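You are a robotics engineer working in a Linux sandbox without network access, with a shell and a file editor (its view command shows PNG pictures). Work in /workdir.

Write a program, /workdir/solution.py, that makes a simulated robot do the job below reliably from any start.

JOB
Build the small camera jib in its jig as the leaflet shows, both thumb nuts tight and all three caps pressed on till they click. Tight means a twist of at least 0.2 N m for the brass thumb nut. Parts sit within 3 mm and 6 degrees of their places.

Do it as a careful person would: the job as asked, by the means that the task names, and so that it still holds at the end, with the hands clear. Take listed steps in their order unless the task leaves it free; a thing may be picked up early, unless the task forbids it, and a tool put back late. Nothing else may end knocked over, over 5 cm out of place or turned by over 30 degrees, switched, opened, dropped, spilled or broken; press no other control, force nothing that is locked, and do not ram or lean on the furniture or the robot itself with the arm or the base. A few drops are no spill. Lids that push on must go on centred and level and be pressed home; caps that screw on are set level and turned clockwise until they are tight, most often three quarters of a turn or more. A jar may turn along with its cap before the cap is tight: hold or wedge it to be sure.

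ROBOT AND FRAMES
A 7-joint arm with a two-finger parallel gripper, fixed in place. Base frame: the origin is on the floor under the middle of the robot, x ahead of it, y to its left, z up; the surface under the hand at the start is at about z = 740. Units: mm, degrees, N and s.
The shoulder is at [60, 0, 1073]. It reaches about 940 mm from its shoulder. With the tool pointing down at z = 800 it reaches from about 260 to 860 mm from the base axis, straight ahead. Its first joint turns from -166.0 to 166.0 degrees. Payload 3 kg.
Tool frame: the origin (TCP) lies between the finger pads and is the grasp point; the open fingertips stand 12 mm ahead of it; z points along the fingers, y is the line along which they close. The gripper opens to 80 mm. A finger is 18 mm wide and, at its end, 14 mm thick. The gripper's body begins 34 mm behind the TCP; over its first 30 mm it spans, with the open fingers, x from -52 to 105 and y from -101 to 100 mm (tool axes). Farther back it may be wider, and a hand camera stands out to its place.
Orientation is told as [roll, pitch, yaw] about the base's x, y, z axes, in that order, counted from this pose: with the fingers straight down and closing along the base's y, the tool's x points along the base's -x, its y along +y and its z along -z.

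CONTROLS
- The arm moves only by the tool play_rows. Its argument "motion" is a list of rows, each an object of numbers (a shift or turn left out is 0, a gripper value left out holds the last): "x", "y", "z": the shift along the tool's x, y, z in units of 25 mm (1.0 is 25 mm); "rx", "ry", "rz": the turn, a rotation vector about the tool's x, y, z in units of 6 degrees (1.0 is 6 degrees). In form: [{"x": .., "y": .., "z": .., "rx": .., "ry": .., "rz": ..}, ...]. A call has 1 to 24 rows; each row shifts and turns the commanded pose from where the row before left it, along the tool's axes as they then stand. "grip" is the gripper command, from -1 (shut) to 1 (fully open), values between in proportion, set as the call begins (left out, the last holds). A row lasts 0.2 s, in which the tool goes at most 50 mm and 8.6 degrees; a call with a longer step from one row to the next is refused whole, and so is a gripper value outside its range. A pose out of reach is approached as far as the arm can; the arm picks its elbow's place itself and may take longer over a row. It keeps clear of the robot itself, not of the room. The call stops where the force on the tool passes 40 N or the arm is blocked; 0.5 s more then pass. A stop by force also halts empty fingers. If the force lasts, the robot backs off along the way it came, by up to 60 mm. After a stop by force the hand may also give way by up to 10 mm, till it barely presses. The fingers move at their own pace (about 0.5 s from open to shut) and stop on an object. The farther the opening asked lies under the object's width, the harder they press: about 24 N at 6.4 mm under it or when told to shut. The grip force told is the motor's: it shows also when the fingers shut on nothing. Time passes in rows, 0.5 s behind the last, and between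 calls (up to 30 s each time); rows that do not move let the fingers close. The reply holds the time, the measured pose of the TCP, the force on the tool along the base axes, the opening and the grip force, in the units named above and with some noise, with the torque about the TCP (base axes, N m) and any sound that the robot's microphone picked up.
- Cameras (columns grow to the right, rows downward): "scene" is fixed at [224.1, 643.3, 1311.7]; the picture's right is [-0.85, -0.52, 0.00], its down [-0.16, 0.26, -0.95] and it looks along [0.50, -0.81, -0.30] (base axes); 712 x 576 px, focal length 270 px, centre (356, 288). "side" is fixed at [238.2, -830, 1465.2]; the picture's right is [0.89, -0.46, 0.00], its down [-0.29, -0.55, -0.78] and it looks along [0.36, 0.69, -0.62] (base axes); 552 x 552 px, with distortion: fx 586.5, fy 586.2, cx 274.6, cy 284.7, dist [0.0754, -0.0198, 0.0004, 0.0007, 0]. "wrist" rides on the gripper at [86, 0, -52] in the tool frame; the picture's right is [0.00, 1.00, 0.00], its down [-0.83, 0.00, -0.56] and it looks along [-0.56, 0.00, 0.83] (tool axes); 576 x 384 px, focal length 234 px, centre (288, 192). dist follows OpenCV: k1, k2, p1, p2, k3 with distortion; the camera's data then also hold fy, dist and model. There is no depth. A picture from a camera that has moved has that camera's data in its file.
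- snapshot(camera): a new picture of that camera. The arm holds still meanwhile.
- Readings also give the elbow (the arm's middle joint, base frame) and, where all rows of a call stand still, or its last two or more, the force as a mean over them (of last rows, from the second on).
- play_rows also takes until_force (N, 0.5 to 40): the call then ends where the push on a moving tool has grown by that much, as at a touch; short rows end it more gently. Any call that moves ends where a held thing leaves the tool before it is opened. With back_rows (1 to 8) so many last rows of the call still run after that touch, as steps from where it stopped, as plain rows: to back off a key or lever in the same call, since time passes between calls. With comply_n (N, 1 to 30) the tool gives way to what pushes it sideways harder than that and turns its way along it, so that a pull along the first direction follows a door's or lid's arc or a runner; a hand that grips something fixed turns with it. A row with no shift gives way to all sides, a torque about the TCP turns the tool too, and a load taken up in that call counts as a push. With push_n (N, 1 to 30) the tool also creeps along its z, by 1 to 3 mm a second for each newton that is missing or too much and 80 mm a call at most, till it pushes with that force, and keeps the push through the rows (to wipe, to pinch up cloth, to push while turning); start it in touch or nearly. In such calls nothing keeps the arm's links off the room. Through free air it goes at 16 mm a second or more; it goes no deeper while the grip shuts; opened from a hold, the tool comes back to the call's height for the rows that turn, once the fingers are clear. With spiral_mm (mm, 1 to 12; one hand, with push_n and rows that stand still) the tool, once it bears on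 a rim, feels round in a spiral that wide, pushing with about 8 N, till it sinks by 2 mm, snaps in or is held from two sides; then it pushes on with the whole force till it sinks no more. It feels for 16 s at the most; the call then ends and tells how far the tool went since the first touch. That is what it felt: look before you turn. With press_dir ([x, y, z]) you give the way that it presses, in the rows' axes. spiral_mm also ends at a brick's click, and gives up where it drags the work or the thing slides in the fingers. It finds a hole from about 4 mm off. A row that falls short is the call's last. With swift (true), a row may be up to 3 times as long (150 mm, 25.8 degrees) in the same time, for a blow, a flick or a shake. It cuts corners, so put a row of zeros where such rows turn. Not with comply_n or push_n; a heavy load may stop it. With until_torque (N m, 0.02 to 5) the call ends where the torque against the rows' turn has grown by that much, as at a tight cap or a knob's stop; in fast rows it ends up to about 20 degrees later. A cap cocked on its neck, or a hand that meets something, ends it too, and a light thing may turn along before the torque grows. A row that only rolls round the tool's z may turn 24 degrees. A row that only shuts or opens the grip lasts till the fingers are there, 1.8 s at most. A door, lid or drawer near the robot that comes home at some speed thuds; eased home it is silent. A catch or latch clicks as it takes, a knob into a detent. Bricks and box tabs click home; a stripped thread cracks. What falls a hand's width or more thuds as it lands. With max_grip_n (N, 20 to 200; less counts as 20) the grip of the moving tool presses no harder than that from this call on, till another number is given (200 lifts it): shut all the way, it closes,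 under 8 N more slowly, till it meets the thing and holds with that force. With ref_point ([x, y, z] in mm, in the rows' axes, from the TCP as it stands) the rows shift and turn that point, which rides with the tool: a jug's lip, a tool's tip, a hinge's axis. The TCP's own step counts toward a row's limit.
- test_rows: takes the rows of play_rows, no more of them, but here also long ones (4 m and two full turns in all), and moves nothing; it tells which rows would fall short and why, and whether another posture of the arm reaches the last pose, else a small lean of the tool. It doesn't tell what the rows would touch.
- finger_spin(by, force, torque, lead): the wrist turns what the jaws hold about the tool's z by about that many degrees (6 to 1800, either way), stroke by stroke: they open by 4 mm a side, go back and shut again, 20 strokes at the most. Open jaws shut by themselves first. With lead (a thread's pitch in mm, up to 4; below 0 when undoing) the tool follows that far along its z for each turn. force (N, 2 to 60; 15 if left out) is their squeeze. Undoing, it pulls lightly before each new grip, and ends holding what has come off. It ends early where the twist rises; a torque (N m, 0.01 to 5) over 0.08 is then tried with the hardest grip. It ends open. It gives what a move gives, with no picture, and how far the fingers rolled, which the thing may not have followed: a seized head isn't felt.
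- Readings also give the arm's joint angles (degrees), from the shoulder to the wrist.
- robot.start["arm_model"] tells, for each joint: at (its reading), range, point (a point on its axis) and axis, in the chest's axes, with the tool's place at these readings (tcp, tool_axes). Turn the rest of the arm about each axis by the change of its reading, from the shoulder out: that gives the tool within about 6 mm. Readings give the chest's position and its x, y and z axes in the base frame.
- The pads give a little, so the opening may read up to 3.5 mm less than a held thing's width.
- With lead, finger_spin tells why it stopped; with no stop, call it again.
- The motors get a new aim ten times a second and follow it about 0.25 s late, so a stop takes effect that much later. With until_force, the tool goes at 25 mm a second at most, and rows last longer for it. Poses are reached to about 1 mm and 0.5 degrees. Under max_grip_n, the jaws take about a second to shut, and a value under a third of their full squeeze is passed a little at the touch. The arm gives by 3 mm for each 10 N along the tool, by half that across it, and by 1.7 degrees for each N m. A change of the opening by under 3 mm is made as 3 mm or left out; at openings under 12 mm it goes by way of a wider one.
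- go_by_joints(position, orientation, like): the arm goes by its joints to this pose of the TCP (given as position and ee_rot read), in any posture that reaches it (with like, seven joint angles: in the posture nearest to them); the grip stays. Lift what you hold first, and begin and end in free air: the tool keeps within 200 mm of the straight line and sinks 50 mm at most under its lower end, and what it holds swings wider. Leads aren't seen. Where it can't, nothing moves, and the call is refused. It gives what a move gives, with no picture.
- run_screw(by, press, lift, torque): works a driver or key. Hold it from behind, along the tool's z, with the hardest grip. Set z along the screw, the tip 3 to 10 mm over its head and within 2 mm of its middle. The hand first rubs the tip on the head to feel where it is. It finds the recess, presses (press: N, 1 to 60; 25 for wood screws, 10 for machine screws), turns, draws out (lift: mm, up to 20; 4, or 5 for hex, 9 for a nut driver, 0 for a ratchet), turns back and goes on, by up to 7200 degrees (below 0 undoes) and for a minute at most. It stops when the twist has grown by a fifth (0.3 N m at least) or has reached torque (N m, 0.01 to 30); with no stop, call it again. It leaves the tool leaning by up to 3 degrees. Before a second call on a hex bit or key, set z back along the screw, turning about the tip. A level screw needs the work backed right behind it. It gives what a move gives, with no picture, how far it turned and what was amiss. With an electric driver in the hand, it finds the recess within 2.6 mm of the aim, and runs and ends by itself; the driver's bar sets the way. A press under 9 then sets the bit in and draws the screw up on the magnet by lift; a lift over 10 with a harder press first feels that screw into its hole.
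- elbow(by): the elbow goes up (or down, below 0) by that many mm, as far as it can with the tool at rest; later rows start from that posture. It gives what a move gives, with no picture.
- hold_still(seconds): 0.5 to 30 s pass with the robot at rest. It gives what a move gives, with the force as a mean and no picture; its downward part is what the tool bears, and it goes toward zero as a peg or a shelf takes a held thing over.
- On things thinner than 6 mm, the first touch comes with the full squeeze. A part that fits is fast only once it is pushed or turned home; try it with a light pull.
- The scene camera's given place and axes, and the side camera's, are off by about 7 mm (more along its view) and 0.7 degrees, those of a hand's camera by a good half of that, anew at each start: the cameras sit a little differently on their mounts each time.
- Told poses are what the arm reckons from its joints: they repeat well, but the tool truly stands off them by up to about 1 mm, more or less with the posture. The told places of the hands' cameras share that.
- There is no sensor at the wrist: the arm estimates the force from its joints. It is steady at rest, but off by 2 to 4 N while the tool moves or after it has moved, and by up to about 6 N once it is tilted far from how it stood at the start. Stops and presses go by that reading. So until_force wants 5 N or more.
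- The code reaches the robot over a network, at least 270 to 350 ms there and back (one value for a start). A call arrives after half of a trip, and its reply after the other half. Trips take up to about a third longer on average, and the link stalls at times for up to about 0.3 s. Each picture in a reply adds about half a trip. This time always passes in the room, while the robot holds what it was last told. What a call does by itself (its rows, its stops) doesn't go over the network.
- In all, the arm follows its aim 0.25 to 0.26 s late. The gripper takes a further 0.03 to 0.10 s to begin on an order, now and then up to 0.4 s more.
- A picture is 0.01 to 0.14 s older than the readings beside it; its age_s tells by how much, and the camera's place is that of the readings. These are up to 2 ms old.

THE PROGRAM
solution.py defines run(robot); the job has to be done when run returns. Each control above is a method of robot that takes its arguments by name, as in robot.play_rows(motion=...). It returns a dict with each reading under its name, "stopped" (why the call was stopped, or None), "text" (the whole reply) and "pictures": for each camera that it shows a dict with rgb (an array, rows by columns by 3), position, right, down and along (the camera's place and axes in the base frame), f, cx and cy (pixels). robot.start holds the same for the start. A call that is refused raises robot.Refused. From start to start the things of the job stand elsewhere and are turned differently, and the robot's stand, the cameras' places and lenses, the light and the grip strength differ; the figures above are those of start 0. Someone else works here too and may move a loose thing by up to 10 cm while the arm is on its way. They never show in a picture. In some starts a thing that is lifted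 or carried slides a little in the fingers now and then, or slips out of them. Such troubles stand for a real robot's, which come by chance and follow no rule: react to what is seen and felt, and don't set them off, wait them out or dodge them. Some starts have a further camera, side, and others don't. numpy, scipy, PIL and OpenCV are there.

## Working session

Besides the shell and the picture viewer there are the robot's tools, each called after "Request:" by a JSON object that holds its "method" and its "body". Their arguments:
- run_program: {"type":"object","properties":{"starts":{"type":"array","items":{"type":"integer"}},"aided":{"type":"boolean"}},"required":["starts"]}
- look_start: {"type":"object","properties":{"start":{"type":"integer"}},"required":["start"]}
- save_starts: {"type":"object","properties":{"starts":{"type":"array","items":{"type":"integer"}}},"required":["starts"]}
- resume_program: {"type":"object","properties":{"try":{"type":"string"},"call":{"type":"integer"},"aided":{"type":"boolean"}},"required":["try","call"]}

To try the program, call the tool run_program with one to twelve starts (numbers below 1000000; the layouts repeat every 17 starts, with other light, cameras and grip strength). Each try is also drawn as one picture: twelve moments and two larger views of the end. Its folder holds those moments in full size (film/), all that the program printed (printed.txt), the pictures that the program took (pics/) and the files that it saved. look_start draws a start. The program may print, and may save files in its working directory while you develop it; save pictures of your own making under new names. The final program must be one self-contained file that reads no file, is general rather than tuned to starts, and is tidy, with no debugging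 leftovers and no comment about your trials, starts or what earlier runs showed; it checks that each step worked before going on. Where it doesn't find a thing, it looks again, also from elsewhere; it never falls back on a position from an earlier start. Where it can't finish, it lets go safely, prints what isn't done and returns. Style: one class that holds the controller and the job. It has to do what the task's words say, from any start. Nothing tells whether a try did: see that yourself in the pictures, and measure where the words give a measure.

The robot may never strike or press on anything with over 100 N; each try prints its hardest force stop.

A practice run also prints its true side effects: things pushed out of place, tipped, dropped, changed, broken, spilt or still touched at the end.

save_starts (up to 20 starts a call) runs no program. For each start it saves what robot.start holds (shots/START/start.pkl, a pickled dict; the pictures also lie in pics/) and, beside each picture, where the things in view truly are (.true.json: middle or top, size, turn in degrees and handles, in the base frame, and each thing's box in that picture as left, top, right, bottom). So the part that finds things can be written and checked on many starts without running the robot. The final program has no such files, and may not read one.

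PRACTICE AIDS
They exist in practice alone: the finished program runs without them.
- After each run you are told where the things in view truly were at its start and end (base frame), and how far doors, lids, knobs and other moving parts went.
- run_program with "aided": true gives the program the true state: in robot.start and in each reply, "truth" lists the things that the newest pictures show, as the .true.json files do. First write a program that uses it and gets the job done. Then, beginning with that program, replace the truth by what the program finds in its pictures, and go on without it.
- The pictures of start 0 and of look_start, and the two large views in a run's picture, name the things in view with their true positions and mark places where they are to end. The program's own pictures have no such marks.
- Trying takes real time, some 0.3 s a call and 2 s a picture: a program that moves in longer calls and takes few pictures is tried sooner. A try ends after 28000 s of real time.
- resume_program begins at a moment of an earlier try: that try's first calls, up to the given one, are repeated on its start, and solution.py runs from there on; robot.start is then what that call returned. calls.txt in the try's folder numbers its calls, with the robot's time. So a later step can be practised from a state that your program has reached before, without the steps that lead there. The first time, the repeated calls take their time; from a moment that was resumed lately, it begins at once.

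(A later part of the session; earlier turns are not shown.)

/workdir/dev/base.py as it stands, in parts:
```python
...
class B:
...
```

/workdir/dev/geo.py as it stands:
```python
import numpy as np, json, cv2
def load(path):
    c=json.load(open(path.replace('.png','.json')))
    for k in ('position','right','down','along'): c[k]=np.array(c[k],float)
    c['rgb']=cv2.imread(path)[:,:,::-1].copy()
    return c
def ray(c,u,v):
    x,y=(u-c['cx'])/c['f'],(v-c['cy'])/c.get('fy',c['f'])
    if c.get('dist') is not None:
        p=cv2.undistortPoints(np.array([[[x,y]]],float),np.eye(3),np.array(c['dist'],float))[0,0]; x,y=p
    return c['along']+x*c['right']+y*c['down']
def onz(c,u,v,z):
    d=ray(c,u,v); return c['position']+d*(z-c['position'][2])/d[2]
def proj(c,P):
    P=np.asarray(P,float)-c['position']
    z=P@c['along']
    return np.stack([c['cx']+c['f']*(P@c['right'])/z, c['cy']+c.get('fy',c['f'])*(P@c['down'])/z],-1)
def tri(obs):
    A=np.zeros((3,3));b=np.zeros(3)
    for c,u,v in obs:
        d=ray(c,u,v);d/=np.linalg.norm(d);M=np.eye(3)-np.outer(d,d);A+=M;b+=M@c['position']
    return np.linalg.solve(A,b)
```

View /tmp/a.png

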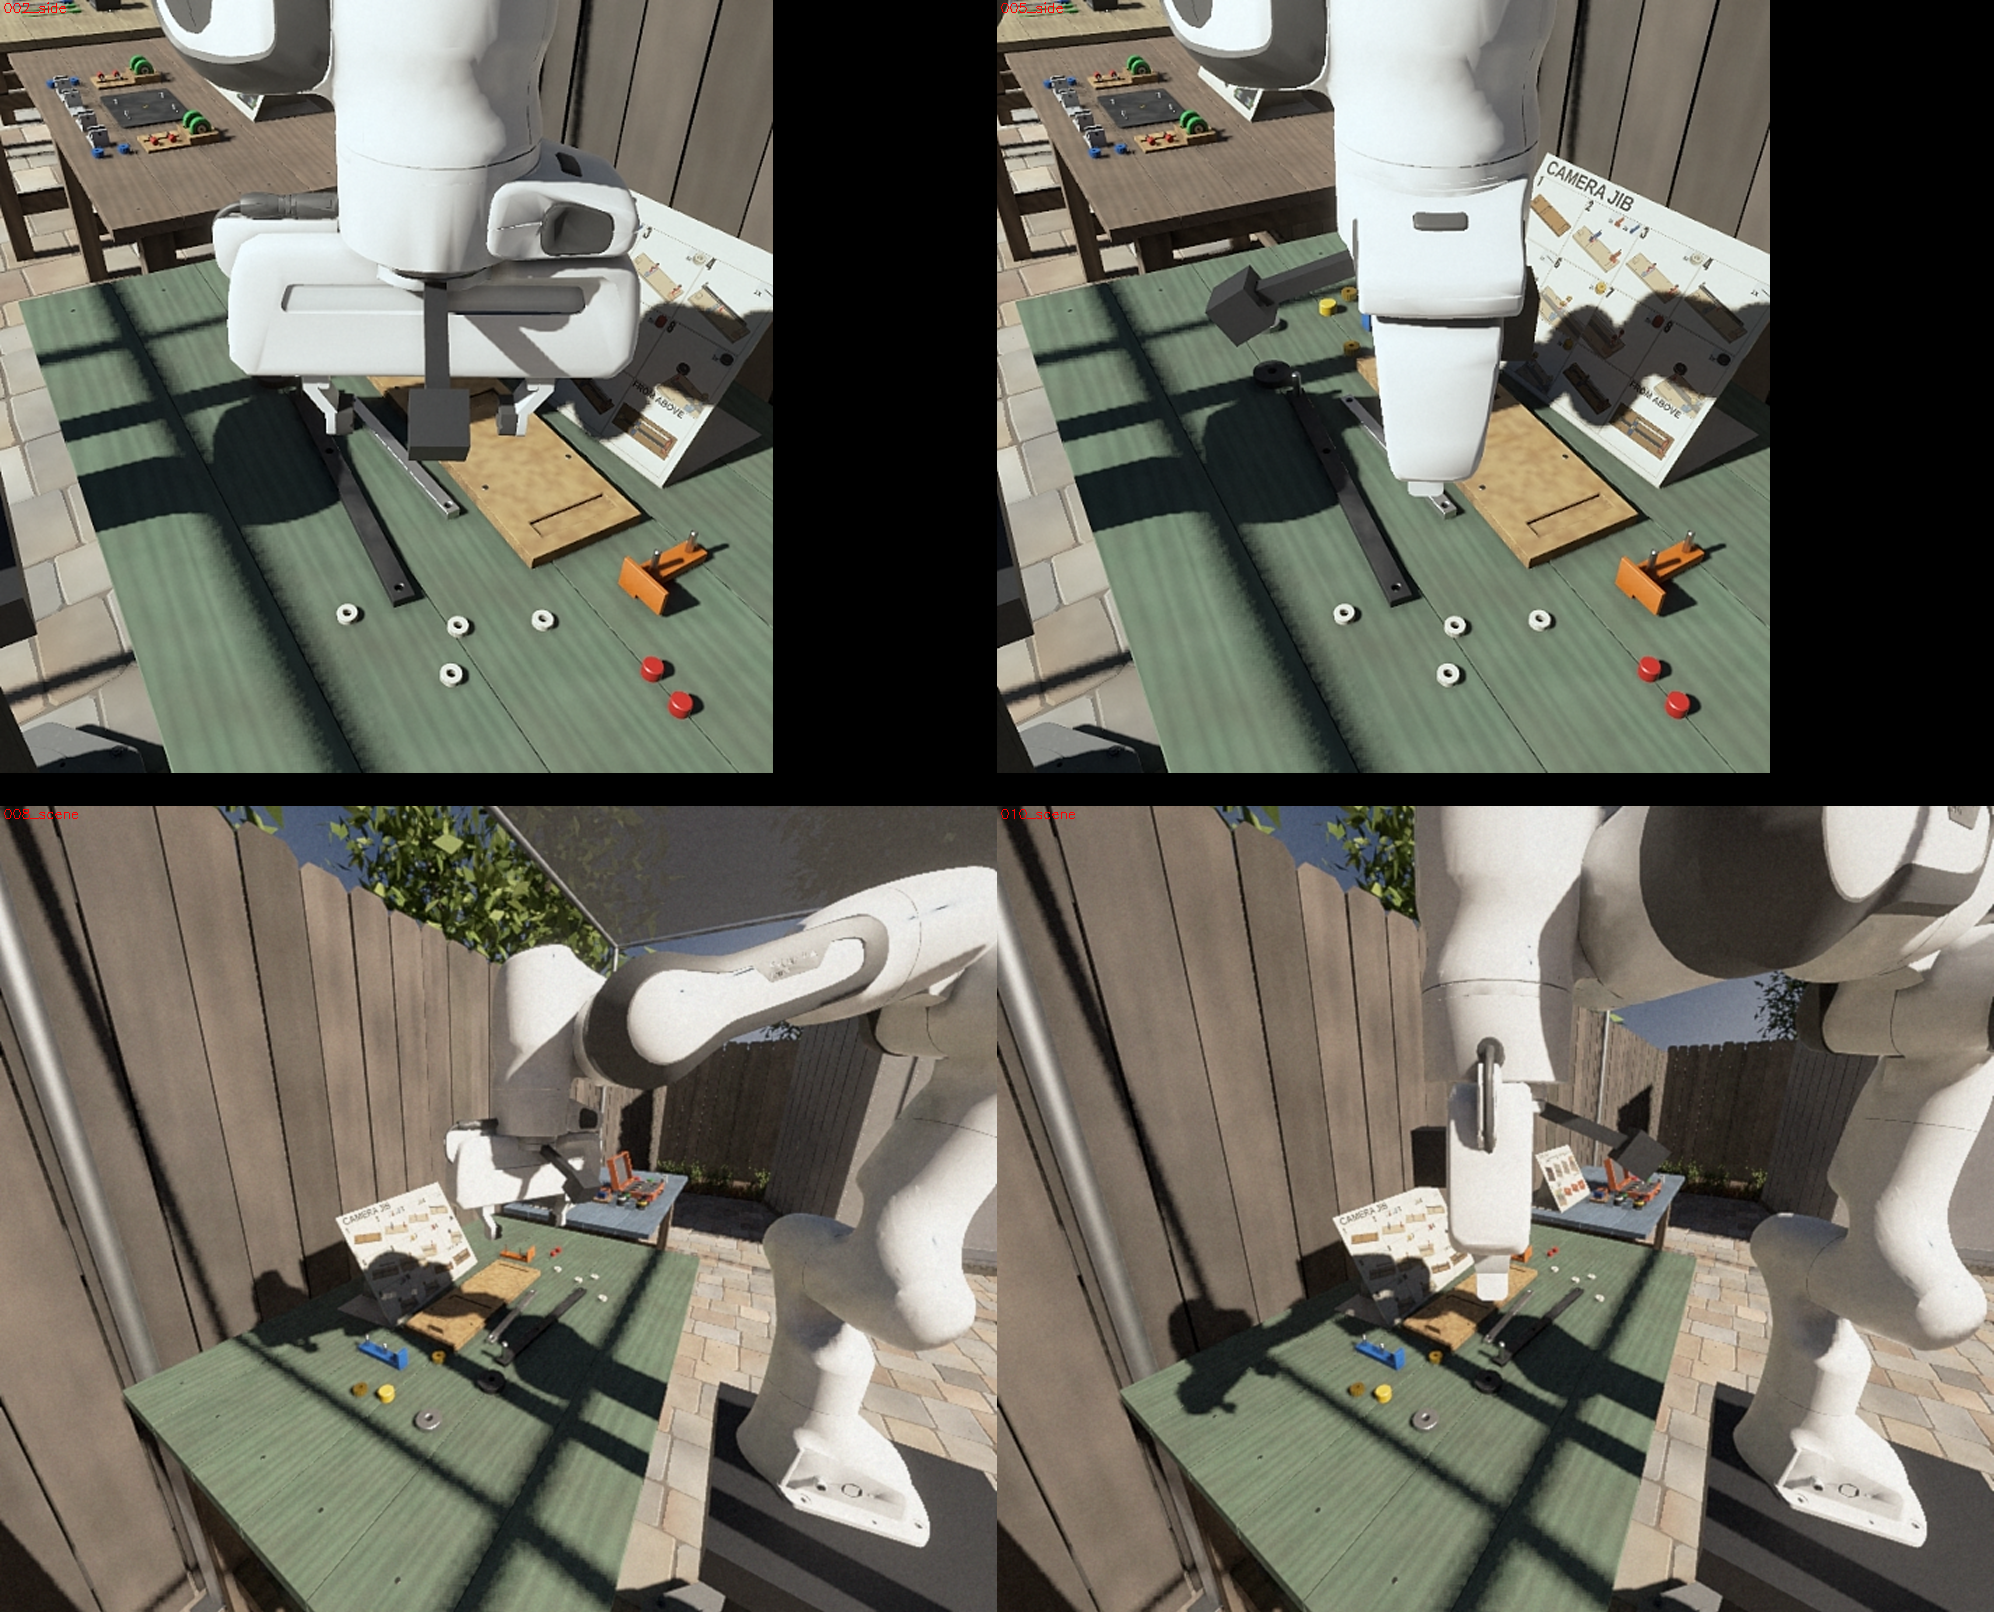

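```bash
cd /workdir && cat > /tmp/c.py <<'E'
import sys; sys.path.insert(0,'/workdir/dev')
from geo import *
def crop(n,P,half,size=440,run='005_start0'):
    c=load(f'/workdir/runs/{run}/pics/{n:03d}_wrist.png')
    u,v=proj(c,P); s=size/(2*half)
    M=np.array([[s,0,size/2-s*u],[0,s,size/2-s*v]])
    a=cv2.warpAffine(c['rgb'],M,(size,size),flags=cv2.INTER_CUBIC)
    a=(255*(a/255.)**0.7).astype(np.uint8)[::-1,::-1,::-1].copy()
    cv2.putText(a,str(n),(3,14),0,0.5,(0,0,255),1)
    return a
def sheet(L,cols,out='/tmp/a.png'):
    while len(L)%cols: L.append(L[0]*0)
    cv2.imwrite(out,np.vstack([np.hstack(L[i:i+cols]) for i in range(0,len(L),cols)]))
if __name__=='__main__':
    sheet([crop(n,[795,184,765],120) for n in (14,16,21,24)]+[crop(n,[801,-435,765],120) for n in (89,91,94,98)]+[crop(32,[683,128,750],40),crop(39,[703,258,750],40),crop(86,[700,-512,747],40),crop(79,[557,-381,744],40)],4)
E
python3 /tmp/c.py
```

```text
(no output)
```

View /tmp/a.png

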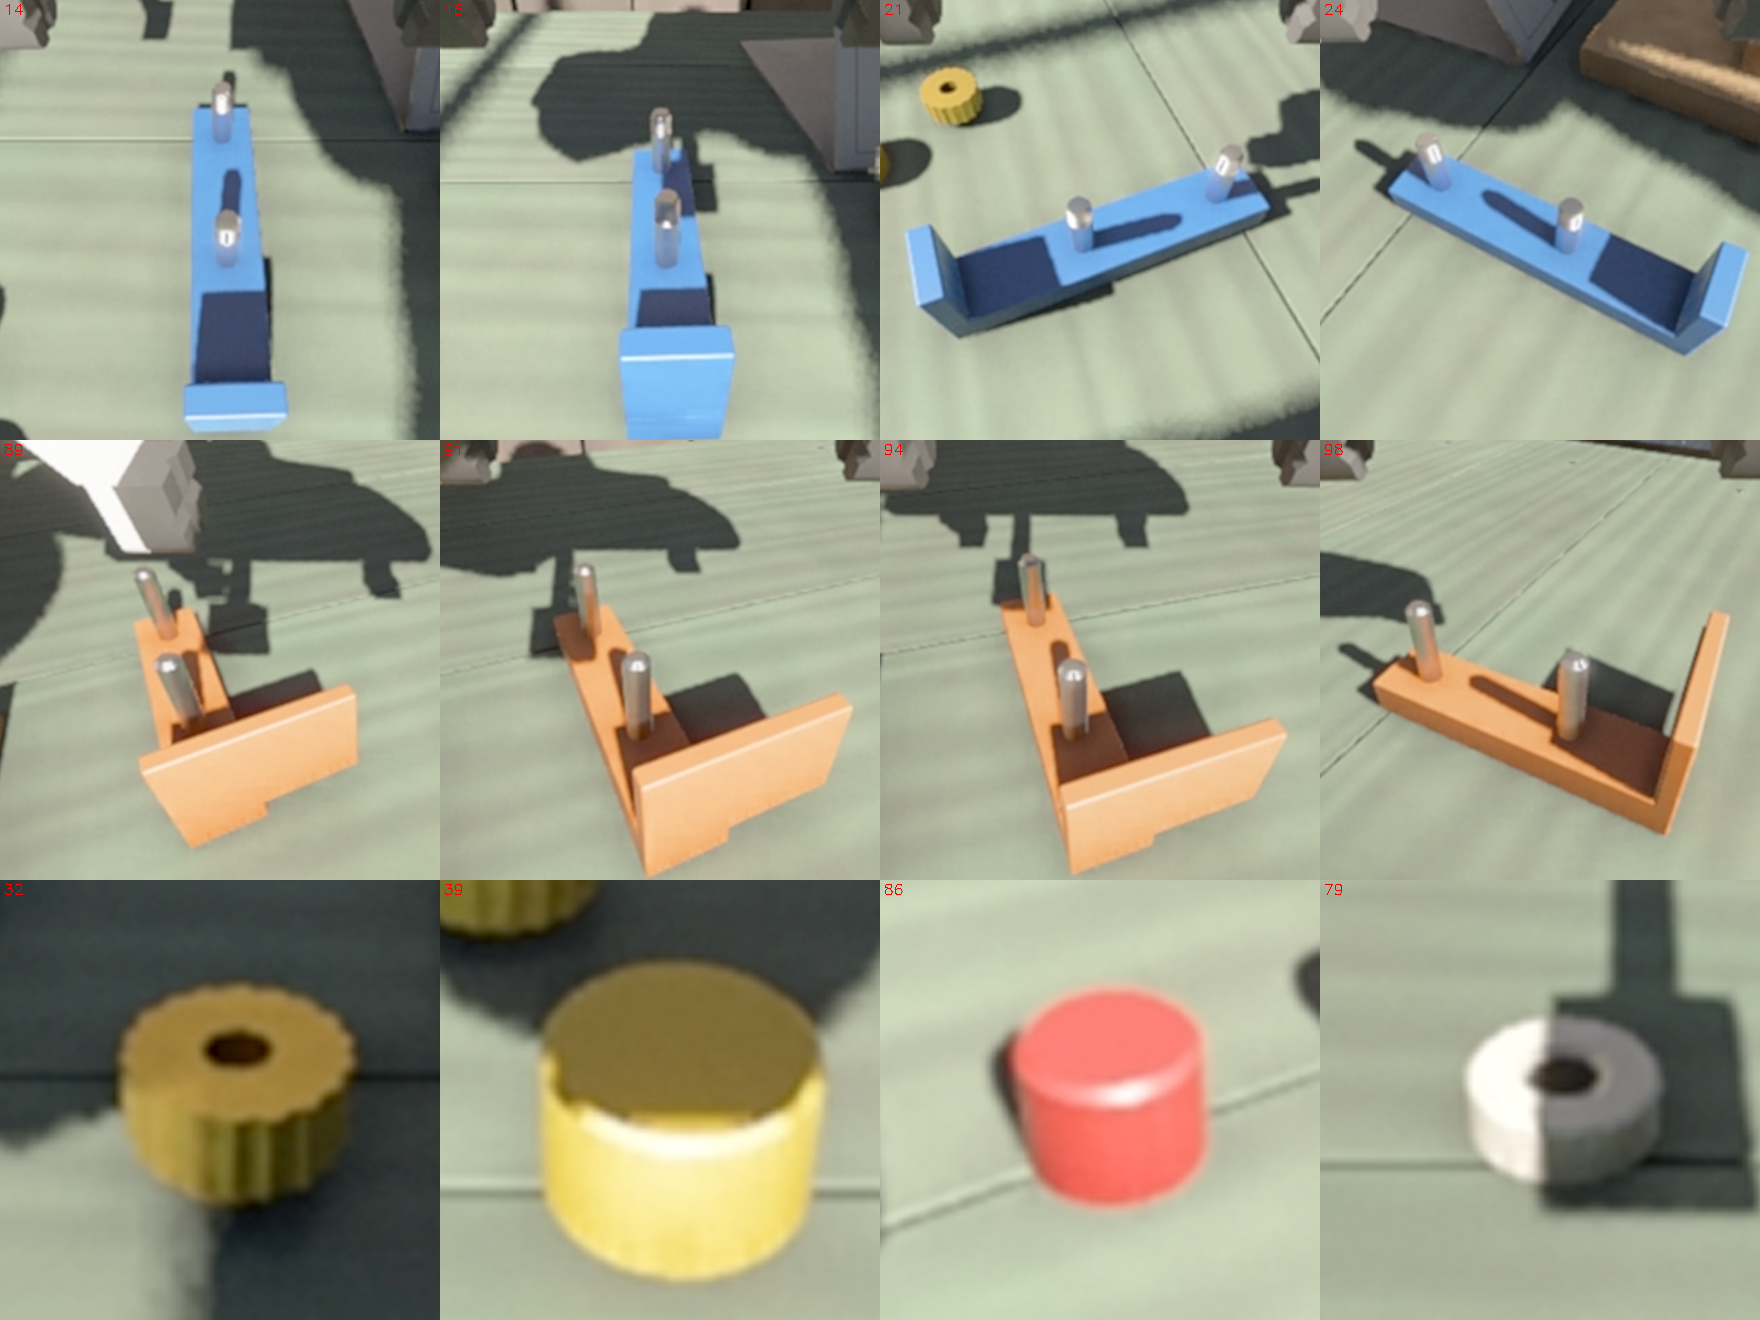

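```bash
cd /workdir && cat > dev/meas.py <<'E'
"""offline measuring of shapes by edge fitting"""
import sys; sys.path.insert(0,'/workdir/dev')
from geo import *
from scipy.spatial.transform import Rotation as Rot
from scipy.optimize import least_squares
from scipy.ndimage import map_coordinates, gaussian_filter1d
import itertools
def seg(a,b,n):
    a,b=np.array(a,float),np.array(b,float); t=(np.arange(n)+.5)/n
    return a+(b-a)*(0.04+0.92*t[:,None]), np.tile((b-a)/np.linalg.norm(b-a),(n,1))
def ring(x,y,r,z,n=32):
    a=np.arange(n)*2*np.pi/n
    return np.c_[x+r*np.cos(a),y+r*np.sin(a),np.full(n,z)],np.c_[-np.sin(a),np.cos(a),0*a]
def edges(sol,eye):
    E=[]
    for s in sol:
        if s[0]=='box':
            b=[s[1:3],s[3:5],s[5:7]]
            for ax in range(3):
                o=[i for i in range(3) if i!=ax]
                for u,v in itertools.product((0,1),(0,1)):
                    A=np.zeros(3);A[o[0]]=b[o[0]][u];A[o[1]]=b[o[1]][v];B=A.copy();A[ax],B[ax]=b[ax]
                    E.append(seg(A,B,s[7][ax]))
        elif s[0]=='rect':
            _,x0,x1,y0,y1,z,(nx,ny)=s
            E+=[seg([x0,y0,z],[x1,y0,z],nx),seg([x0,y1,z],[x1,y1,z],nx),seg([x0,y0,z],[x0,y1,z],ny),seg([x1,y0,z],[x1,y1,z],ny)]
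        elif s[0]=='ring': E.append(ring(*s[1:]))
        elif s[0] in('cyl','pin'):
            _,x,y,r,z0,z1=s
            if s[0]=='cyl': E+=[ring(x,y,r,z0),ring(x,y,r,z1)]
            d=eye[:2]-[x,y]; a0=np.arctan2(d[1],d[0]); h=np.arccos(min(1,r/np.linalg.norm(d)))
            for a in (a0-h,a0+h): E.append(seg([x+r*np.cos(a),y+r*np.sin(a),z0],[x+r*np.cos(a),y+r*np.sin(a),z1],8))
    return np.vstack([e[0] for e in E]),np.vstack([e[1] for e in E])
def visible(sol,P,eye,eps=0.15):
    D=eye-P; D/=np.linalg.norm(D,axis=1)[:,None]; D[np.abs(D)<1e-9]=1e-9; ok=np.ones(len(P),bool)
    for s in sol:
        if s[0]=='box':
            lo=np.array(s[1:7:2])+eps; hi=np.array(s[2:7:2])-eps
            a,b=(lo-P)/D,(hi-P)/D; t0=np.minimum(a,b).max(1); t1=np.maximum(a,b).min(1); ok&=~((t1>t0)&(t1>0))
        elif s[0] in('cyl','pin'):
            _,x,y,r,z0,z1=s; q=P[:,:2]-[x,y]; A=(D[:,:2]**2).sum(1); B=(q*D[:,:2]).sum(1); C=(q**2).sum(1)-(r-eps)**2
            disc=B*B-A*C; sq=np.sqrt(np.maximum(disc,0)); a,b=(z0+eps-P[:,2])/D[:,2],(z1-eps-P[:,2])/D[:,2]
            t0=np.maximum((-B-sq)/A,np.minimum(a,b)); t1=np.minimum((-B+sq)/A,np.maximum(a,b)); ok&=~((disc>0)&(t1>t0)&(t1>0))
    return ok
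def camof(c,d):
    R=np.c_[c['right'],c['down'],c['along']]; U,_,V=np.linalg.svd(R); R=U@V
    return c['position']+R@d[:3], R@Rot.from_rotvec(np.radians(d[3:6])).as_matrix(), c['f']*(1+(d[6] if len(d)>6 else 0)/100)
def pr(c,cam,W):
    q=(W-cam[0])@cam[1]; return q[:,:2]/q[:,2:]*cam[2]+[c['cx']-.5,c['cy']-.5]
def Rz(a): return Rot.from_euler('z',a,degrees=True).as_matrix()
def pts(c,cam,o,V):
    x,y,z,yaw=o['pose'](V); R=Rz(yaw); t=np.array([x,y,z]); eye=R.T@(cam[0]-t); sol=o['sol'](V)
    P,T=edges(sol,eye); return P@R.T+t,T@R.T,(sol,P,eye)
def search(c,uv,n,rad):
    s=np.arange(-rad-2,rad+2.01,.25); t=np.c_[-n[:,1],n[:,0]]; prof=0
    img=c.setdefault('fl',c['rgb'].astype(np.float32))
    for k in(-1,0,1):
        Q=(uv+k*t)[:,None]+s[None,:,None]*n[:,None]; prof=prof+cv2.remap(img,Q[...,0].astype('f4'),Q[...,1].astype('f4'),cv2.INTER_LINEAR)/3
    g=np.linalg.norm(gaussian_filter1d(prof,2.5,axis=1,order=1),axis=2)*4
    rel=g/(prof.mean(2)+15)
    pk=np.zeros_like(g,bool); pk[:,1:-1]=(g[:,1:-1]>=g[:,2:])&(g[:,1:-1]>g[:,:-2]); pk[:,np.abs(s)>rad]=False
    sc=np.where(pk,np.minimum(rel,.15)*np.exp(-(s/rad)**2*1.5),0); j=sc.argmax(1).clip(1,len(s)-2); i=np.arange(len(j))
    a,b,cc=g[i,j-1],g[i,j],g[i,j+1]; off=s[j]+.125*(a-cc)/np.minimum(a-2*b+cc,-1e-6)
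    return uv+n*off[:,None], sc[i,j]>0.035
def fit(views,objs,V,free,rads=(6,4,3,2,2),dev=0):
    """views: list of (picture, [object names])"""
    def dl(V): return np.array([V[k] for k in('tx','ty','tz','rx','ry','rz','df')])
    def camv(c,V,i):
        cam=camof(c,dl(V)); return cam[0]+[V.get(f'v{i}{a}',0) for a in 'xyz'],cam[1],cam[2]
    for rad in rads:
        M=[]
        for i,(c,names) in enumerate(views):
            cam=camv(c,V,i)
            for nm in names:
                W,T,vis=pts(c,cam,objs[nm],V); uv=pr(c,cam,W); d=pr(c,cam,W+T*.1)-uv; d/=np.linalg.norm(d,axis=1)[:,None]+1e-9; n=np.c_[d[:,1],-d[:,0]]
                ok=visible(*vis)&((W-cam[0])@cam[1][:,2]>20)&(uv[:,0]>5)&(uv[:,0]<570)&(uv[:,1]>5)&(uv[:,1]<378)&~((uv[:,1]>258)&(np.abs(uv[:,0]-288)>80))
                if ok.sum()<5: continue
                q,good=search(c,uv[ok],n[ok],rad); idx=np.where(ok)[0][good]; M.append((i,c,nm,idx,q[good],n[idx],uv[ok]))
        def res(x):
            U=dict(V); U.update(zip(free,x)); out=[]
            for i,c,nm,idx,q,n,_ in M:
                cam=camv(c,U,i); W=pts(c,cam,objs[nm],U)[0]; out.append(((pr(c,cam,W[idx])-q)*n).sum(1))
            return np.concatenate(out)
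        r=least_squares(res,[V[k] for k in free],loss='cauchy',f_scale=rad/6,max_nfev=6,diff_step=None); V.update(zip(free,r.x))
        print('rad',rad,'n',len(r.fun),'mad',np.median(np.abs(r.fun)).round(3),flush=True)
    print({k:round(float(V[k]),2) for k in free}); return M
def draw(M,i,S=3,names=None):
    m=[x for x in M if x[0]==i]; c=m[0][1]; a=cv2.resize((255*(c['rgb']/255.)**.7).astype('u1'),None,fx=S,fy=S,interpolation=cv2.INTER_CUBIC)[:,:,::-1].copy()
    for _,_,nm,idx,q,n,uv in m:
        for p in uv: cv2.circle(a,tuple(np.round((p+.5)*S-.5).astype(int)),1,(0,0,255),-1)
    return a
E
cat > /tmp/m1.py <<'E'
import sys,pickle; sys.path.insert(0,'/workdir/dev')
from meas import *
L=lambda r,n: load(f'/workdir/runs/{r}_start0/pics/{n:03d}_wrist.png')
c=L('003',28); f=lambda u,v:(575-u,383-v)
for u,v in ((1135-864,532),(1178-864,208),(1448-864,233),(1497-864,233),(1498-864,492),(1565-864,492),(1349-864,487),(1335-864,228)): print(onz(c,*f(u/1.5,v/1.5),756).round(1))
c=L('003',33)
for u,v in ((1474-864,1109-576),(1421-864,786-576),(1338-864,810-576),(1388-864,812-576),(1350-864,1030-576),(1412-864,1030-576),(1179-864,1062-576),(1210-864,804-576)): print(onz(c,*f(u/1.5,v/1.5),756).round(1))
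print(tri([(L('003',28),*f((1182-864)/1.5,408/1.5)),(L('003',26),*f(185/1.5,207/1.5))]),tri([(L('003',28),*f((1255-864)/1.5,408/1.5)),(L('003',30),*f(26/1.5,(982-576)/1.5))]),tri([(L('003',28),*f((1256-864)/1.5,316/1.5)),(L('003',30),*f(64/1.5,(890-576)/1.5))]))
print(tri([(L('003',28),*f((1349-864)/1.5,487/1.5)),(L('003',30),*f(122/1.5,(1062-576)/1.5))]))
E
python3 /tmp/m1.py
```

```text
[671.7  84.8 756. ]
[831.4  88.6 756. ]
[814.3 -68.  756. ]
[814.3 -96.1 756. ]
[685.6 -66.2 756. ]
[685.6 -94.7 756. ]
[687.5  -3.2 756. ]
[817.6  -3.4 756. ]
[ 671.8 -353.4  756. ]
[ 830.9 -355.1  756. ]
[ 814.  -305.2  756. ]
[ 812.7 -333.6  756. ]
[ 700.4 -305.   756. ]
[ 700.5 -332.2  756. ]
[ 688.  -231.8  756. ]
[ 817.7 -231.6  756. ]
[718.28722098  66.45246002 773.06428149] [718.12824881  36.38740649 773.5207068 ] [758.23001844  37.669347   774.08308068]
[688.0628913   -2.80026461 758.71780713]
```

```bash
cd /workdir && cat > /tmp/m2.py <<'E'
import sys,pickle; sys.path.insert(0,'/workdir/dev')
from meas import *
L=lambda r,n: load(f'/workdir/runs/{r}_start0/pics/{n:03d}_wrist.png')
V=dict(tx=0,ty=0,tz=0,rx=0,ry=0,rz=0,df=0,tab=740,
 jx=751,jy=-133.5,ja=0,jw=79.5,jl=219,jh=18,m0=-65,m1=62,my=52,mw=14,c0=-51,c1=61,cy=-185.5,cw=14,b0=-33,b1=7,by0=170,by1=200,bh=33,pd=5,
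 mx=795,mY=184,ma=2,mL=62,mW=12.5,mB=10,mP=8,mH=42,mp1=-8,mp2=52,mr=4,
 kx=801,ky=-419,ka=3,kL=54,kW=12.5,kB=10,kP=5,kH=45,kp1=-16,kp2=44,kr=4,kE=44.5,kz=10,
 bx=543,by=-129,ba=-96,bL=200,bW=12.5,bH=10,bh1=-52,bh2=188,br=4.5,bp=-185,bpr=5,
 lx=629,ly=-110,la=-87,lL=132,lW=9,lH=12,lh=120,lr=4.5)
objs={}
objs['jig']=dict(pose=lambda V:(V['jx'],V['jy'],V['tab'],V['ja']),sol=lambda V:[('box',-V['jw'],V['jw'],-V['jl'],V['jl'],0,V['jh'],(30,80,3)),('rect',V['m0'],V['m1'],V['my']-V['mw'],V['my']+V['mw'],V['jh'],(24,8)),('rect',V['c0'],V['c1'],V['cy']-V['cw'],V['cy']+V['cw'],V['jh'],(24,8)),('box',V['b0'],V['b1'],V['by0'],V['by1'],V['jh'],V['bh'],(8,8,3))])
objs['mast']=dict(pose=lambda V:(V['mx'],V['mY'],V['tab'],V['ma']),sol=lambda V:[('box',-V['mL'],V['mL'],-V['mW'],V['mW'],0,V['mB'],(30,8,3)),('box',-V['mL'],-V['mL']+V['mP'],-V['mW'],V['mW'],V['mB']-1,V['mH'],(4,8,8))]+[('pin',V[k],0,V['mr'],V['mB'],36) for k in('mp1','mp2')])
objs['cam']=dict(pose=lambda V:(V['kx'],V['ky'],V['tab'],V['ka']),sol=lambda V:[('box',-V['kL'],V['kL'],-V['kW'],V['kW'],0,V['kB'],(30,8,3)),('box',-V['kL'],-V['kL']+V['kP'],-V['kE'],V['kW'],V['kz'],V['kH'],(3,14,8))]+[('pin',V[k],0,V['kr'],V['kB'],38) for k in('kp1','kp2')])
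objs['boom']=dict(pose=lambda V:(V['bx'],V['by'],V['tab'],V['ba']),sol=lambda V:[('box',-V['bL'],V['bL'],-V['bW'],V['bW'],0,V['bH'],(60,8,3)),('ring',V['bh1'],0,V['br'],V['bH'],16),('ring',V['bh2'],0,V['br'],V['bH'],16),('pin',V['bp'],0,V['bpr'],V['bH'],44)])
objs['bar']=dict(pose=lambda V:(V['lx'],V['ly'],V['tab'],V['la']),sol=lambda V:[('box',-V['lL'],V['lL'],-V['lW'],V['lW'],0,V['lH'],(50,8,3)),('ring',V['lh'],0,V['lr'],V['lH'],16),('ring',-V['lh'],0,V['lr'],V['lH'],16)])
R=[('nut1',683,128,13,16,4),('nut2',751,278,13,16,4),('post',703,258,14,17,0),('wl',551,124,28,14,6),('ws',594,259,22,12,6),('s1',557,-381,11,8,4.5),('s2',521,-427,11,8,4.5),('s3',640,-414,11,8,4.5),('p1',700,-512,10,15,0),('p2',697,-553,10,15,0)]
for nm,x,y,r,h,hr in R:
    V.update({nm+'x':x,nm+'y':y,nm+'r':r,nm+'h':h,nm+'i':hr})
    objs[nm]=dict(pose=lambda V,nm=nm:(V[nm+'x'],V[nm+'y'],V['tab'],0),sol=lambda V,nm=nm,hr=hr:[('cyl',0,0,V[nm+'r'],0,V[nm+'h'])]+([('ring',0,0,V[nm+'i'],V[nm+'h'],16)] if hr else []))
views=[(L('003',n),['jig']) for n in(26,28,30,33)]
views+=[(L('005',n),['mast']) for n in(14,16,18,21,24,26)]+[(L('005',n),['nut1','jig']) for n in(29,32,34)]+[(L('005',n),['nut2','post']) for n in(37,39,42)]+[(L('005',n),['wl','ws']) for n in(44,47,49)]
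views+=[(L('005',n),['boom','wl']) for n in(52,54,57,59)]+[(L('005',n),['bar','boom','jig']) for n in(62,64,67,69,72,74)]+[(L('005',n),['s1','s2','s3']) for n in(77,79,82)]+[(L('005',n),['p1','p2']) for n in(84,86)]+[(L('005',n),['cam']) for n in(89,91,94,96,98)]
if __name__=='__main__':
    pos=['tx','ty','tz','rx','ry','rz','jx','jy','ja','mx','mY','ma','kx','ky','ka','bx','by','ba','lx','ly','la']+[r[0]+a for r in R for a in 'xy']
    fit(views,objs,V,pos,rads=(8,6))
    M=fit(views,objs,V,[k for k in V if k not in('tab','df','pd','posti','p1i','p2i')],rads=(5,3,2))
    pickle.dump((V,M),open('/tmp/VM.pkl','wb'))
E
time python3 /tmp/m2.py
```

```text
rad 8 n 8773 mad 1.068
rad 6 n 8690 mad 0.712
{'tx': 0.94, 'ty': 1.24, 'tz': 1.5, 'rx': 0.57, 'ry': 0.14, 'rz': 0.07, 'jx': 752.05, 'jy': -130.11, 'ja': -0.03, 'mx': 795.8, 'mY': 183.42, 'ma': 1.77, 'kx': 801.13, 'ky': -419.64, 'ka': 2.53, 'bx': 543.37, 'by': -128.77, 'ba': -96.25, 'lx': 629.62, 'ly': -110.35, 'la': -86.84, 'nut1x': 684.38, 'nut1y': 127.55, 'nut2x': 752.74, 'nut2y': 277.63, 'postx': 703.11, 'posty': 257.49, 'wlx': 551.53, 'wly': 122.76, 'wsx': 594.4, 'wsy': 260.26, 's1x': 557.17, 's1y': -382.07, 's2x': 520.84, 's2y': -427.67, 's3x': 641.41, 's3y': -415.81, 'p1x': 699.97, 'p1y': -512.22, 'p2x': 697.04, 'p2y': -553.37}
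rad 5 n 8703 mad 0.455
rad 3 n 8540 mad 0.352
rad 2 n 8285 mad 0.316
{'tx': 0.46, 'ty': 1.93, 'tz': 2.28, 'rx': 0.75, 'ry': 0.35, 'rz': 0.11, 'jx': 751.26, 'jy': -130.86, 'ja': -0.06, 'jw': 78.33, 'jl': 220.1, 'jh': 17.64, 'm0': -64.74, 'm1': 61.72, 'my': 55.47, 'mw': 12.73, 'c0': -49.57, 'c1': 61.97, 'cy': -184.16, 'cw': 13.58, 'b0': -31.56, 'b1': 7.64, 'by0': 170.4, 'by1': 199.97, 'bh': 33.77, 'mx': 796.4, 'mY': 183.6, 'ma': 1.85, 'mL': 61.96, 'mW': 12.39, 'mB': 13.85, 'mP': 7.24, 'mH': 40.09, 'mp1': -9.94, 'mp2': 51.76, 'mr': 3.95, 'kx': 801.73, 'ky': -419.23, 'ka': 3.21, 'kL': 53.55, 'kW': 12.42, 'kB': 14.58, 'kP': 4.81, 'kH': 43.18, 'kp1': -17.76, 'kp2': 41.92, 'kr': 3.85, 'kE': 45.11, 'kz': 7.68, 'bx': 543.69, 'by': -129.89, 'ba': -96.16, 'bL': 199.92, 'bW': 12.4, 'bH': 12.15, 'bh1': -55.8, 'bh2': 184.63, 'br': 4.37, 'bp': -186.0, 'bpr': 5.43, 'lx': 630.27, 'ly': -110.33, 'la': -86.92, 'lL': 132.29, 'lW': 9.18, 'lH': 11.3, 'lh': 119.79, 'lr': 4.52, 'nut1x': 684.35, 'nut1y': 127.54, 'nut1r': 12.82, 'nut1h': 16.81, 'nut1i': 3.81, 'nut2x': 752.3, 'nut2y': 277.57, 'nut2r': 12.67, 'nut2h': 16.77, 'nut2i': 3.98, 'postx': 703.34, 'posty': 257.59, 'postr': 13.8, 'posth': 17.38, 'wlx': 552.01, 'wly': 122.95, 'wlr': 28.01, 'wlh': 13.29, 'wli': 6.34, 'wsx': 595.24, 'wsy': 258.98, 'wsr': 22.13, 'wsh': 11.59, 'wsi': 6.17, 's1x': 557.44, 's1y': -381.98, 's1r': 11.02, 's1h': 7.98, 's1i': 4.11, 's2x': 521.42, 's2y': -427.44, 's2r': 11.04, 's2h': 7.94, 's2i': 4.21, 's3x': 641.75, 's3y': -415.56, 's3r': 11.11, 's3h': 6.9, 's3i': 4.37, 'p1x': 701.2, 'p1y': -512.68, 'p1r': 9.91, 'p1h': 13.78, 'p2x': 698.53, 'p2y': -554.24, 'p2r': 10.06, 'p2h': 13.49}
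real	0m41.918s
user	0m44.792s
sys	0m0.408s
```

```bash
cd /workdir && cat > /tmp/m3.py <<'E'
import sys; sys.path.insert(0,'/tmp')
from m2 import *
V,M=pickle.load(open('/tmp/VM.pkl','rb'))
V.update(mH=42,kH=45,kz=8)
fr=[k for k in V if k not in('tab','pd','posti','p1i','p2i')]
M=fit(views,objs,V,fr,rads=(5,4,3,2,2))
pickle.dump((V,M),open('/tmp/VM2.pkl','wb'))
def cr(i,nm,half):
    a=draw(M,i); m=[x for x in M if x[0]==i and x[2]==nm][0]; c=((m[6].min(0)+m[6].max(0))/2*3)
    return cv2.resize(cv2.getRectSubPix(a,(half*6,half*6),tuple(c)),(600,600),interpolation=cv2.INTER_AREA)
cv2.imwrite('/tmp/a.png',np.vstack([np.hstack([cr(7,'mast',130),cr(len(views)-1,'cam',120),cr(len(views)-4,'cam',110)]),np.hstack([cr(1,'jig',200),cr(3,'jig',200),cr(22,'boom',160)])]))
E
time python3 /tmp/m3.py
```

```text
rad 5 n 8688 mad 0.37
rad 4 n 8659 mad 0.36
rad 3 n 8545 mad 0.335
rad 2 n 8313 mad 0.311
rad 2 n 8308 mad 0.308
{'tx': 0.44, 'ty': 1.87, 'tz': 1.81, 'rx': 0.7, 'ry': 0.37, 'rz': 0.12, 'df': 0.3, 'jx': 751.33, 'jy': -130.81, 'ja': -0.05, 'jw': 78.33, 'jl': 220.08, 'jh': 17.65, 'm0': -64.74, 'm1': 61.74, 'my': 55.5, 'mw': 12.72, 'c0': -49.71, 'c1': 62.36, 'cy': -184.14, 'cw': 13.57, 'b0': -31.54, 'b1': 7.63, 'by0': 170.38, 'by1': 199.95, 'bh': 33.82, 'mx': 796.44, 'mY': 183.63, 'ma': 1.86, 'mL': 61.91, 'mW': 12.39, 'mB': 13.93, 'mP': 7.08, 'mH': 41.05, 'mp1': -10.08, 'mp2': 51.62, 'mr': 3.97, 'kx': 801.73, 'ky': -419.19, 'ka': 3.23, 'kL': 53.54, 'kW': 12.43, 'kB': 14.66, 'kP': 4.8, 'kH': 43.07, 'kp1': -18.25, 'kp2': 36.73, 'kr': 4.0, 'kE': 45.16, 'kz': 7.7, 'bx': 543.71, 'by': -129.87, 'ba': -96.15, 'bL': 199.91, 'bW': 12.42, 'bH': 12.22, 'bh1': -55.83, 'bh2': 184.63, 'br': 4.35, 'bp': -185.21, 'bpr': 6.09, 'lx': 630.36, 'ly': -110.28, 'la': -86.9, 'lL': 132.3, 'lW': 9.19, 'lH':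 11.26, 'lh': 119.58, 'lr': 4.59, 'nut1x': 684.4, 'nut1y': 127.57, 'nut1r': 12.82, 'nut1h': 16.83, 'nut1i': 3.82, 'nut2x': 752.33, 'nut2y': 277.61, 'nut2r': 12.68, 'nut2h': 16.81, 'nut2i': 3.98, 'postx': 703.34, 'posty': 257.62, 'postr': 13.8, 'posth': 17.45, 'wlx': 552.03, 'wly': 122.98, 'wlr': 28.02, 'wlh': 13.31, 'wli': 6.35, 'wsx': 595.29, 'wsy': 259.01, 'wsr': 22.13, 'wsh': 11.63, 'wsi': 6.17, 's1x': 557.48, 's1y': -381.95, 's1r': 11.02, 's1h': 7.99, 's1i': 4.11, 's2x': 521.45, 's2y': -427.45, 's2r': 11.05, 's2h': 7.89, 's2i': 4.22, 's3x': 641.8, 's3y': -415.53, 's3r': 11.1, 's3h': 6.94, 's3i': 4.37, 'p1x': 701.27, 'p1y': -512.68, 'p1r': 9.92, 'p1h': 13.77, 'p2x': 698.62, 'p2y': -554.25, 'p2r': 10.08, 'p2h': 13.51}
real	1m6.642s
user	1m11.090s
sys	0m0.364s
```

View /tmp/a.png

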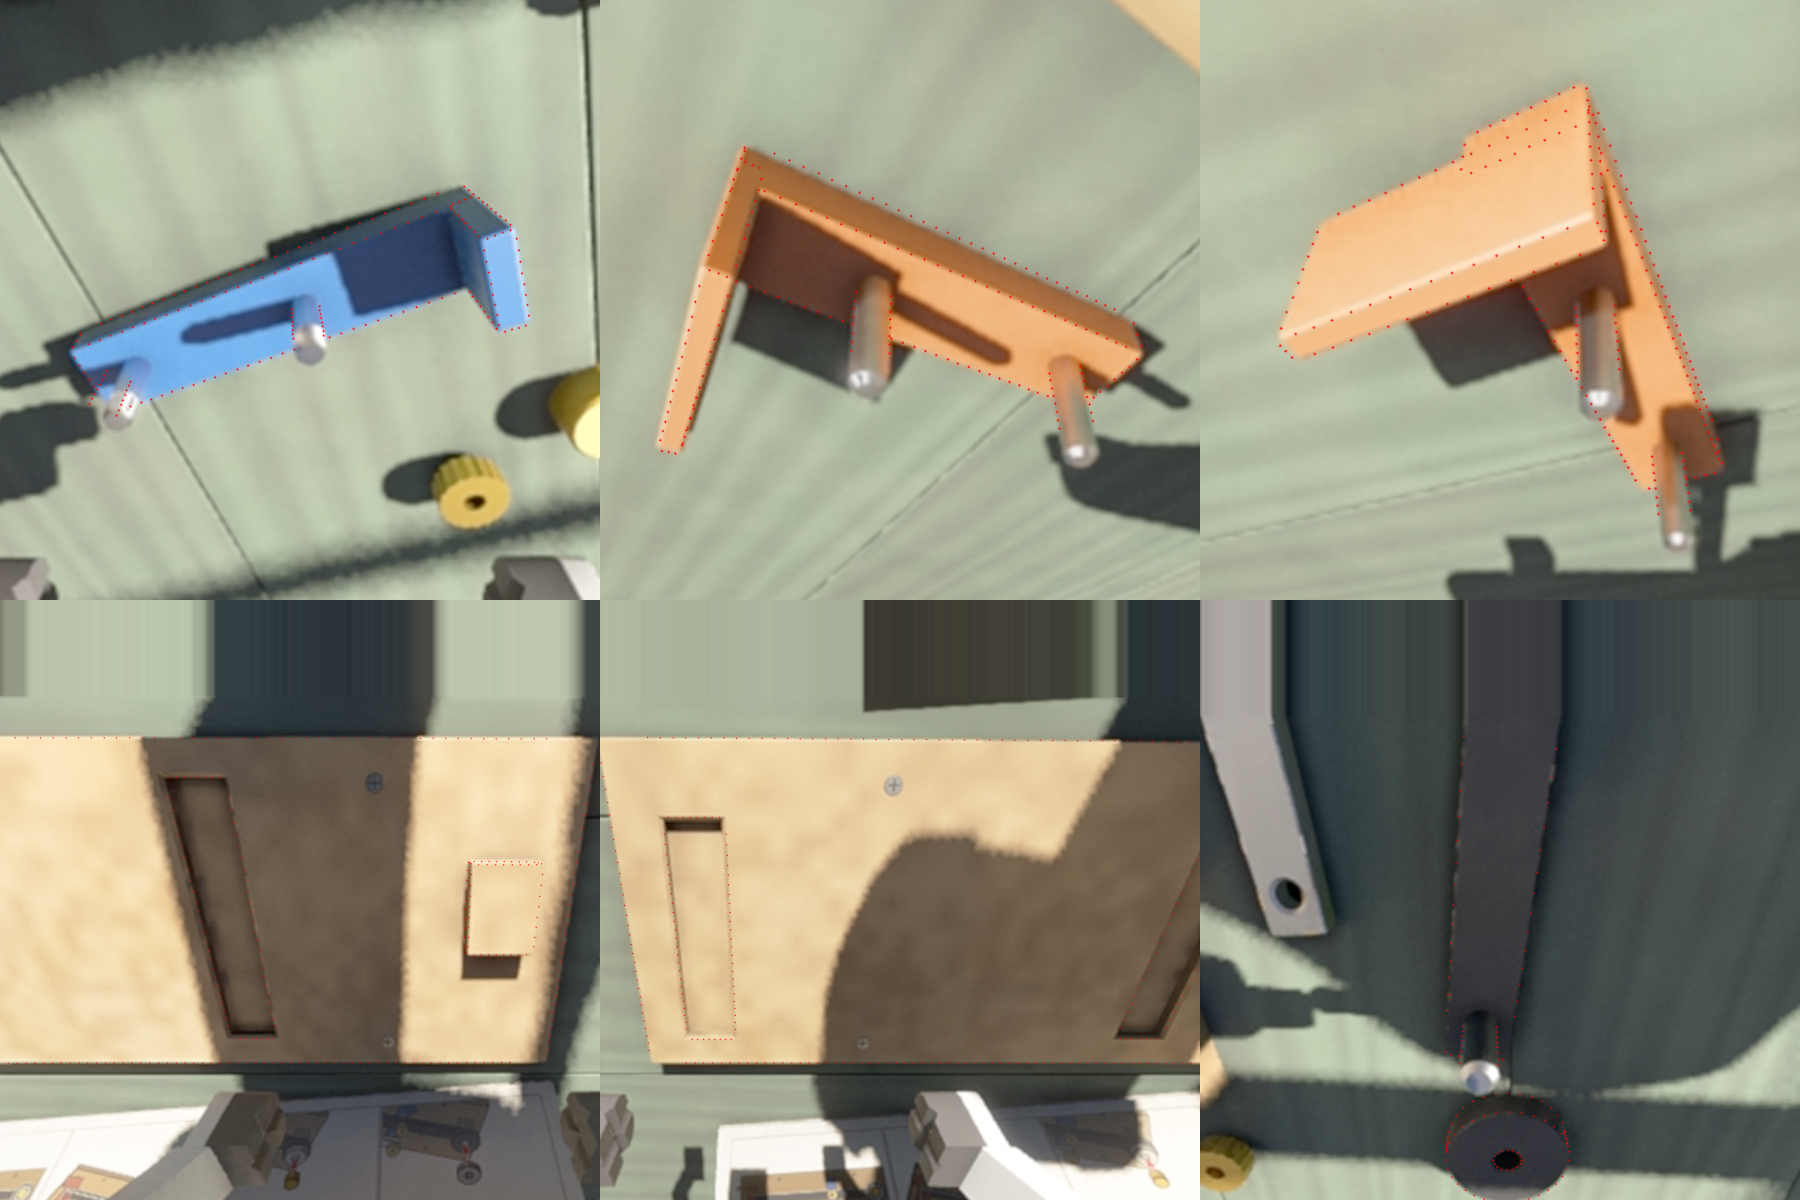

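```bash
cd /workdir && cat > /tmp/m4.py <<'E'
import sys; sys.path.insert(0,'/tmp')
from m2 import *
V0,M=pickle.load(open('/tmp/VM2.pkl','rb'))
V0.update(mH=42,kH=45,kz=8,mp2=46,kp2=38,mB=14,kB=14,kp1=-18,df=0,mL=62,kL=54)
def sub(nm,free,rads=(4,3,2,1.5,1.5)):
    vs=[(c,[nm]) for c,n in views if nm in n]; V=dict(V0)
    fr=list(free)
    for i in range(len(vs)):
        for a in 'xyz': V[f'v{i}{a}']=0; fr.append(f'v{i}{a}')
    return fit(vs,objs,V,fr,rads=rads),V
M,V=sub('mast','ma mW mB mP mH mp1 mp2 mr'.split())
for i in (3,4):
    pass
M,V=sub('cam','ka kW kB kP kH kp1 kp2 kr kE kz'.split())
E
time python3 /tmp/m4.py; cat > /tmp/c2.py <<'E'
import sys; sys.path.insert(0,'/tmp')
from c import *
sheet([crop(28,[690,-78,758],45,600,'003_start0'),crop(30,[812,-78,758],35,600,'003_start0'),crop(33,[703,-315,758],45,600,'003_start0'),crop(33,[812,-315,758],35,600,'003_start0'),crop(54,[563,55,775],50,600),crop(62,[624,10,752],30,600)],3)
E
python3 /tmp/c2.py
```

```text
rad 4 n 983 mad 0.259
rad 3 n 983 mad 0.203
rad 2 n 938 mad 0.159
rad 1.5 n 917 mad 0.142
rad 1.5 n 914 mad 0.143
{'ma': 1.89, 'mW': 12.43, 'mB': 12.03, 'mP': 7.35, 'mH': 38.37, 'mp1': -10.13, 'mp2': 45.24, 'mr': 3.94, 'v0x': 0.43, 'v0y': 0.13, 'v0z': -1.97, 'v1x': -0.09, 'v1y': -0.13, 'v1z': -2.23, 'v2x': 0.36, 'v2y': 0.09, 'v2z': -2.43, 'v3x': 0.13, 'v3y': 0.25, 'v3z': -2.33, 'v4x': 0.46, 'v4y': -0.56, 'v4z': -2.61, 'v5x': -0.66, 'v5y': -0.58, 'v5z': -1.22}
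rad 4 n 962 mad 0.362
rad 3 n 960 mad 0.263
rad 2 n 936 mad 0.208
rad 1.5 n 889 mad 0.184
rad 1.5 n 882 mad 0.177
{'ka': 3.28, 'kW': 12.46, 'kB': 13.2, 'kP': 4.74, 'kH': 42.75, 'kp1': -18.02, 'kp2': 36.95, 'kr': 3.94, 'kE': 44.72, 'kz': 7.67, 'v0x': 0.31, 'v0y': -0.14, 'v0z': -0.95, 'v1x': 0.17, 'v1y': -0.08, 'v1z': -1.35, 'v2x': 0.27, 'v2y': -0.08, 'v2z': -1.67, 'v3x': 0.31, 'v3y': -0.24, 'v3z': -1.93, 'v4x': -0.42, 'v4y': 0.56, 'v4z': -0.68}
real	0m4.281s
user	0m7.423s
sys	0m0.128s
```

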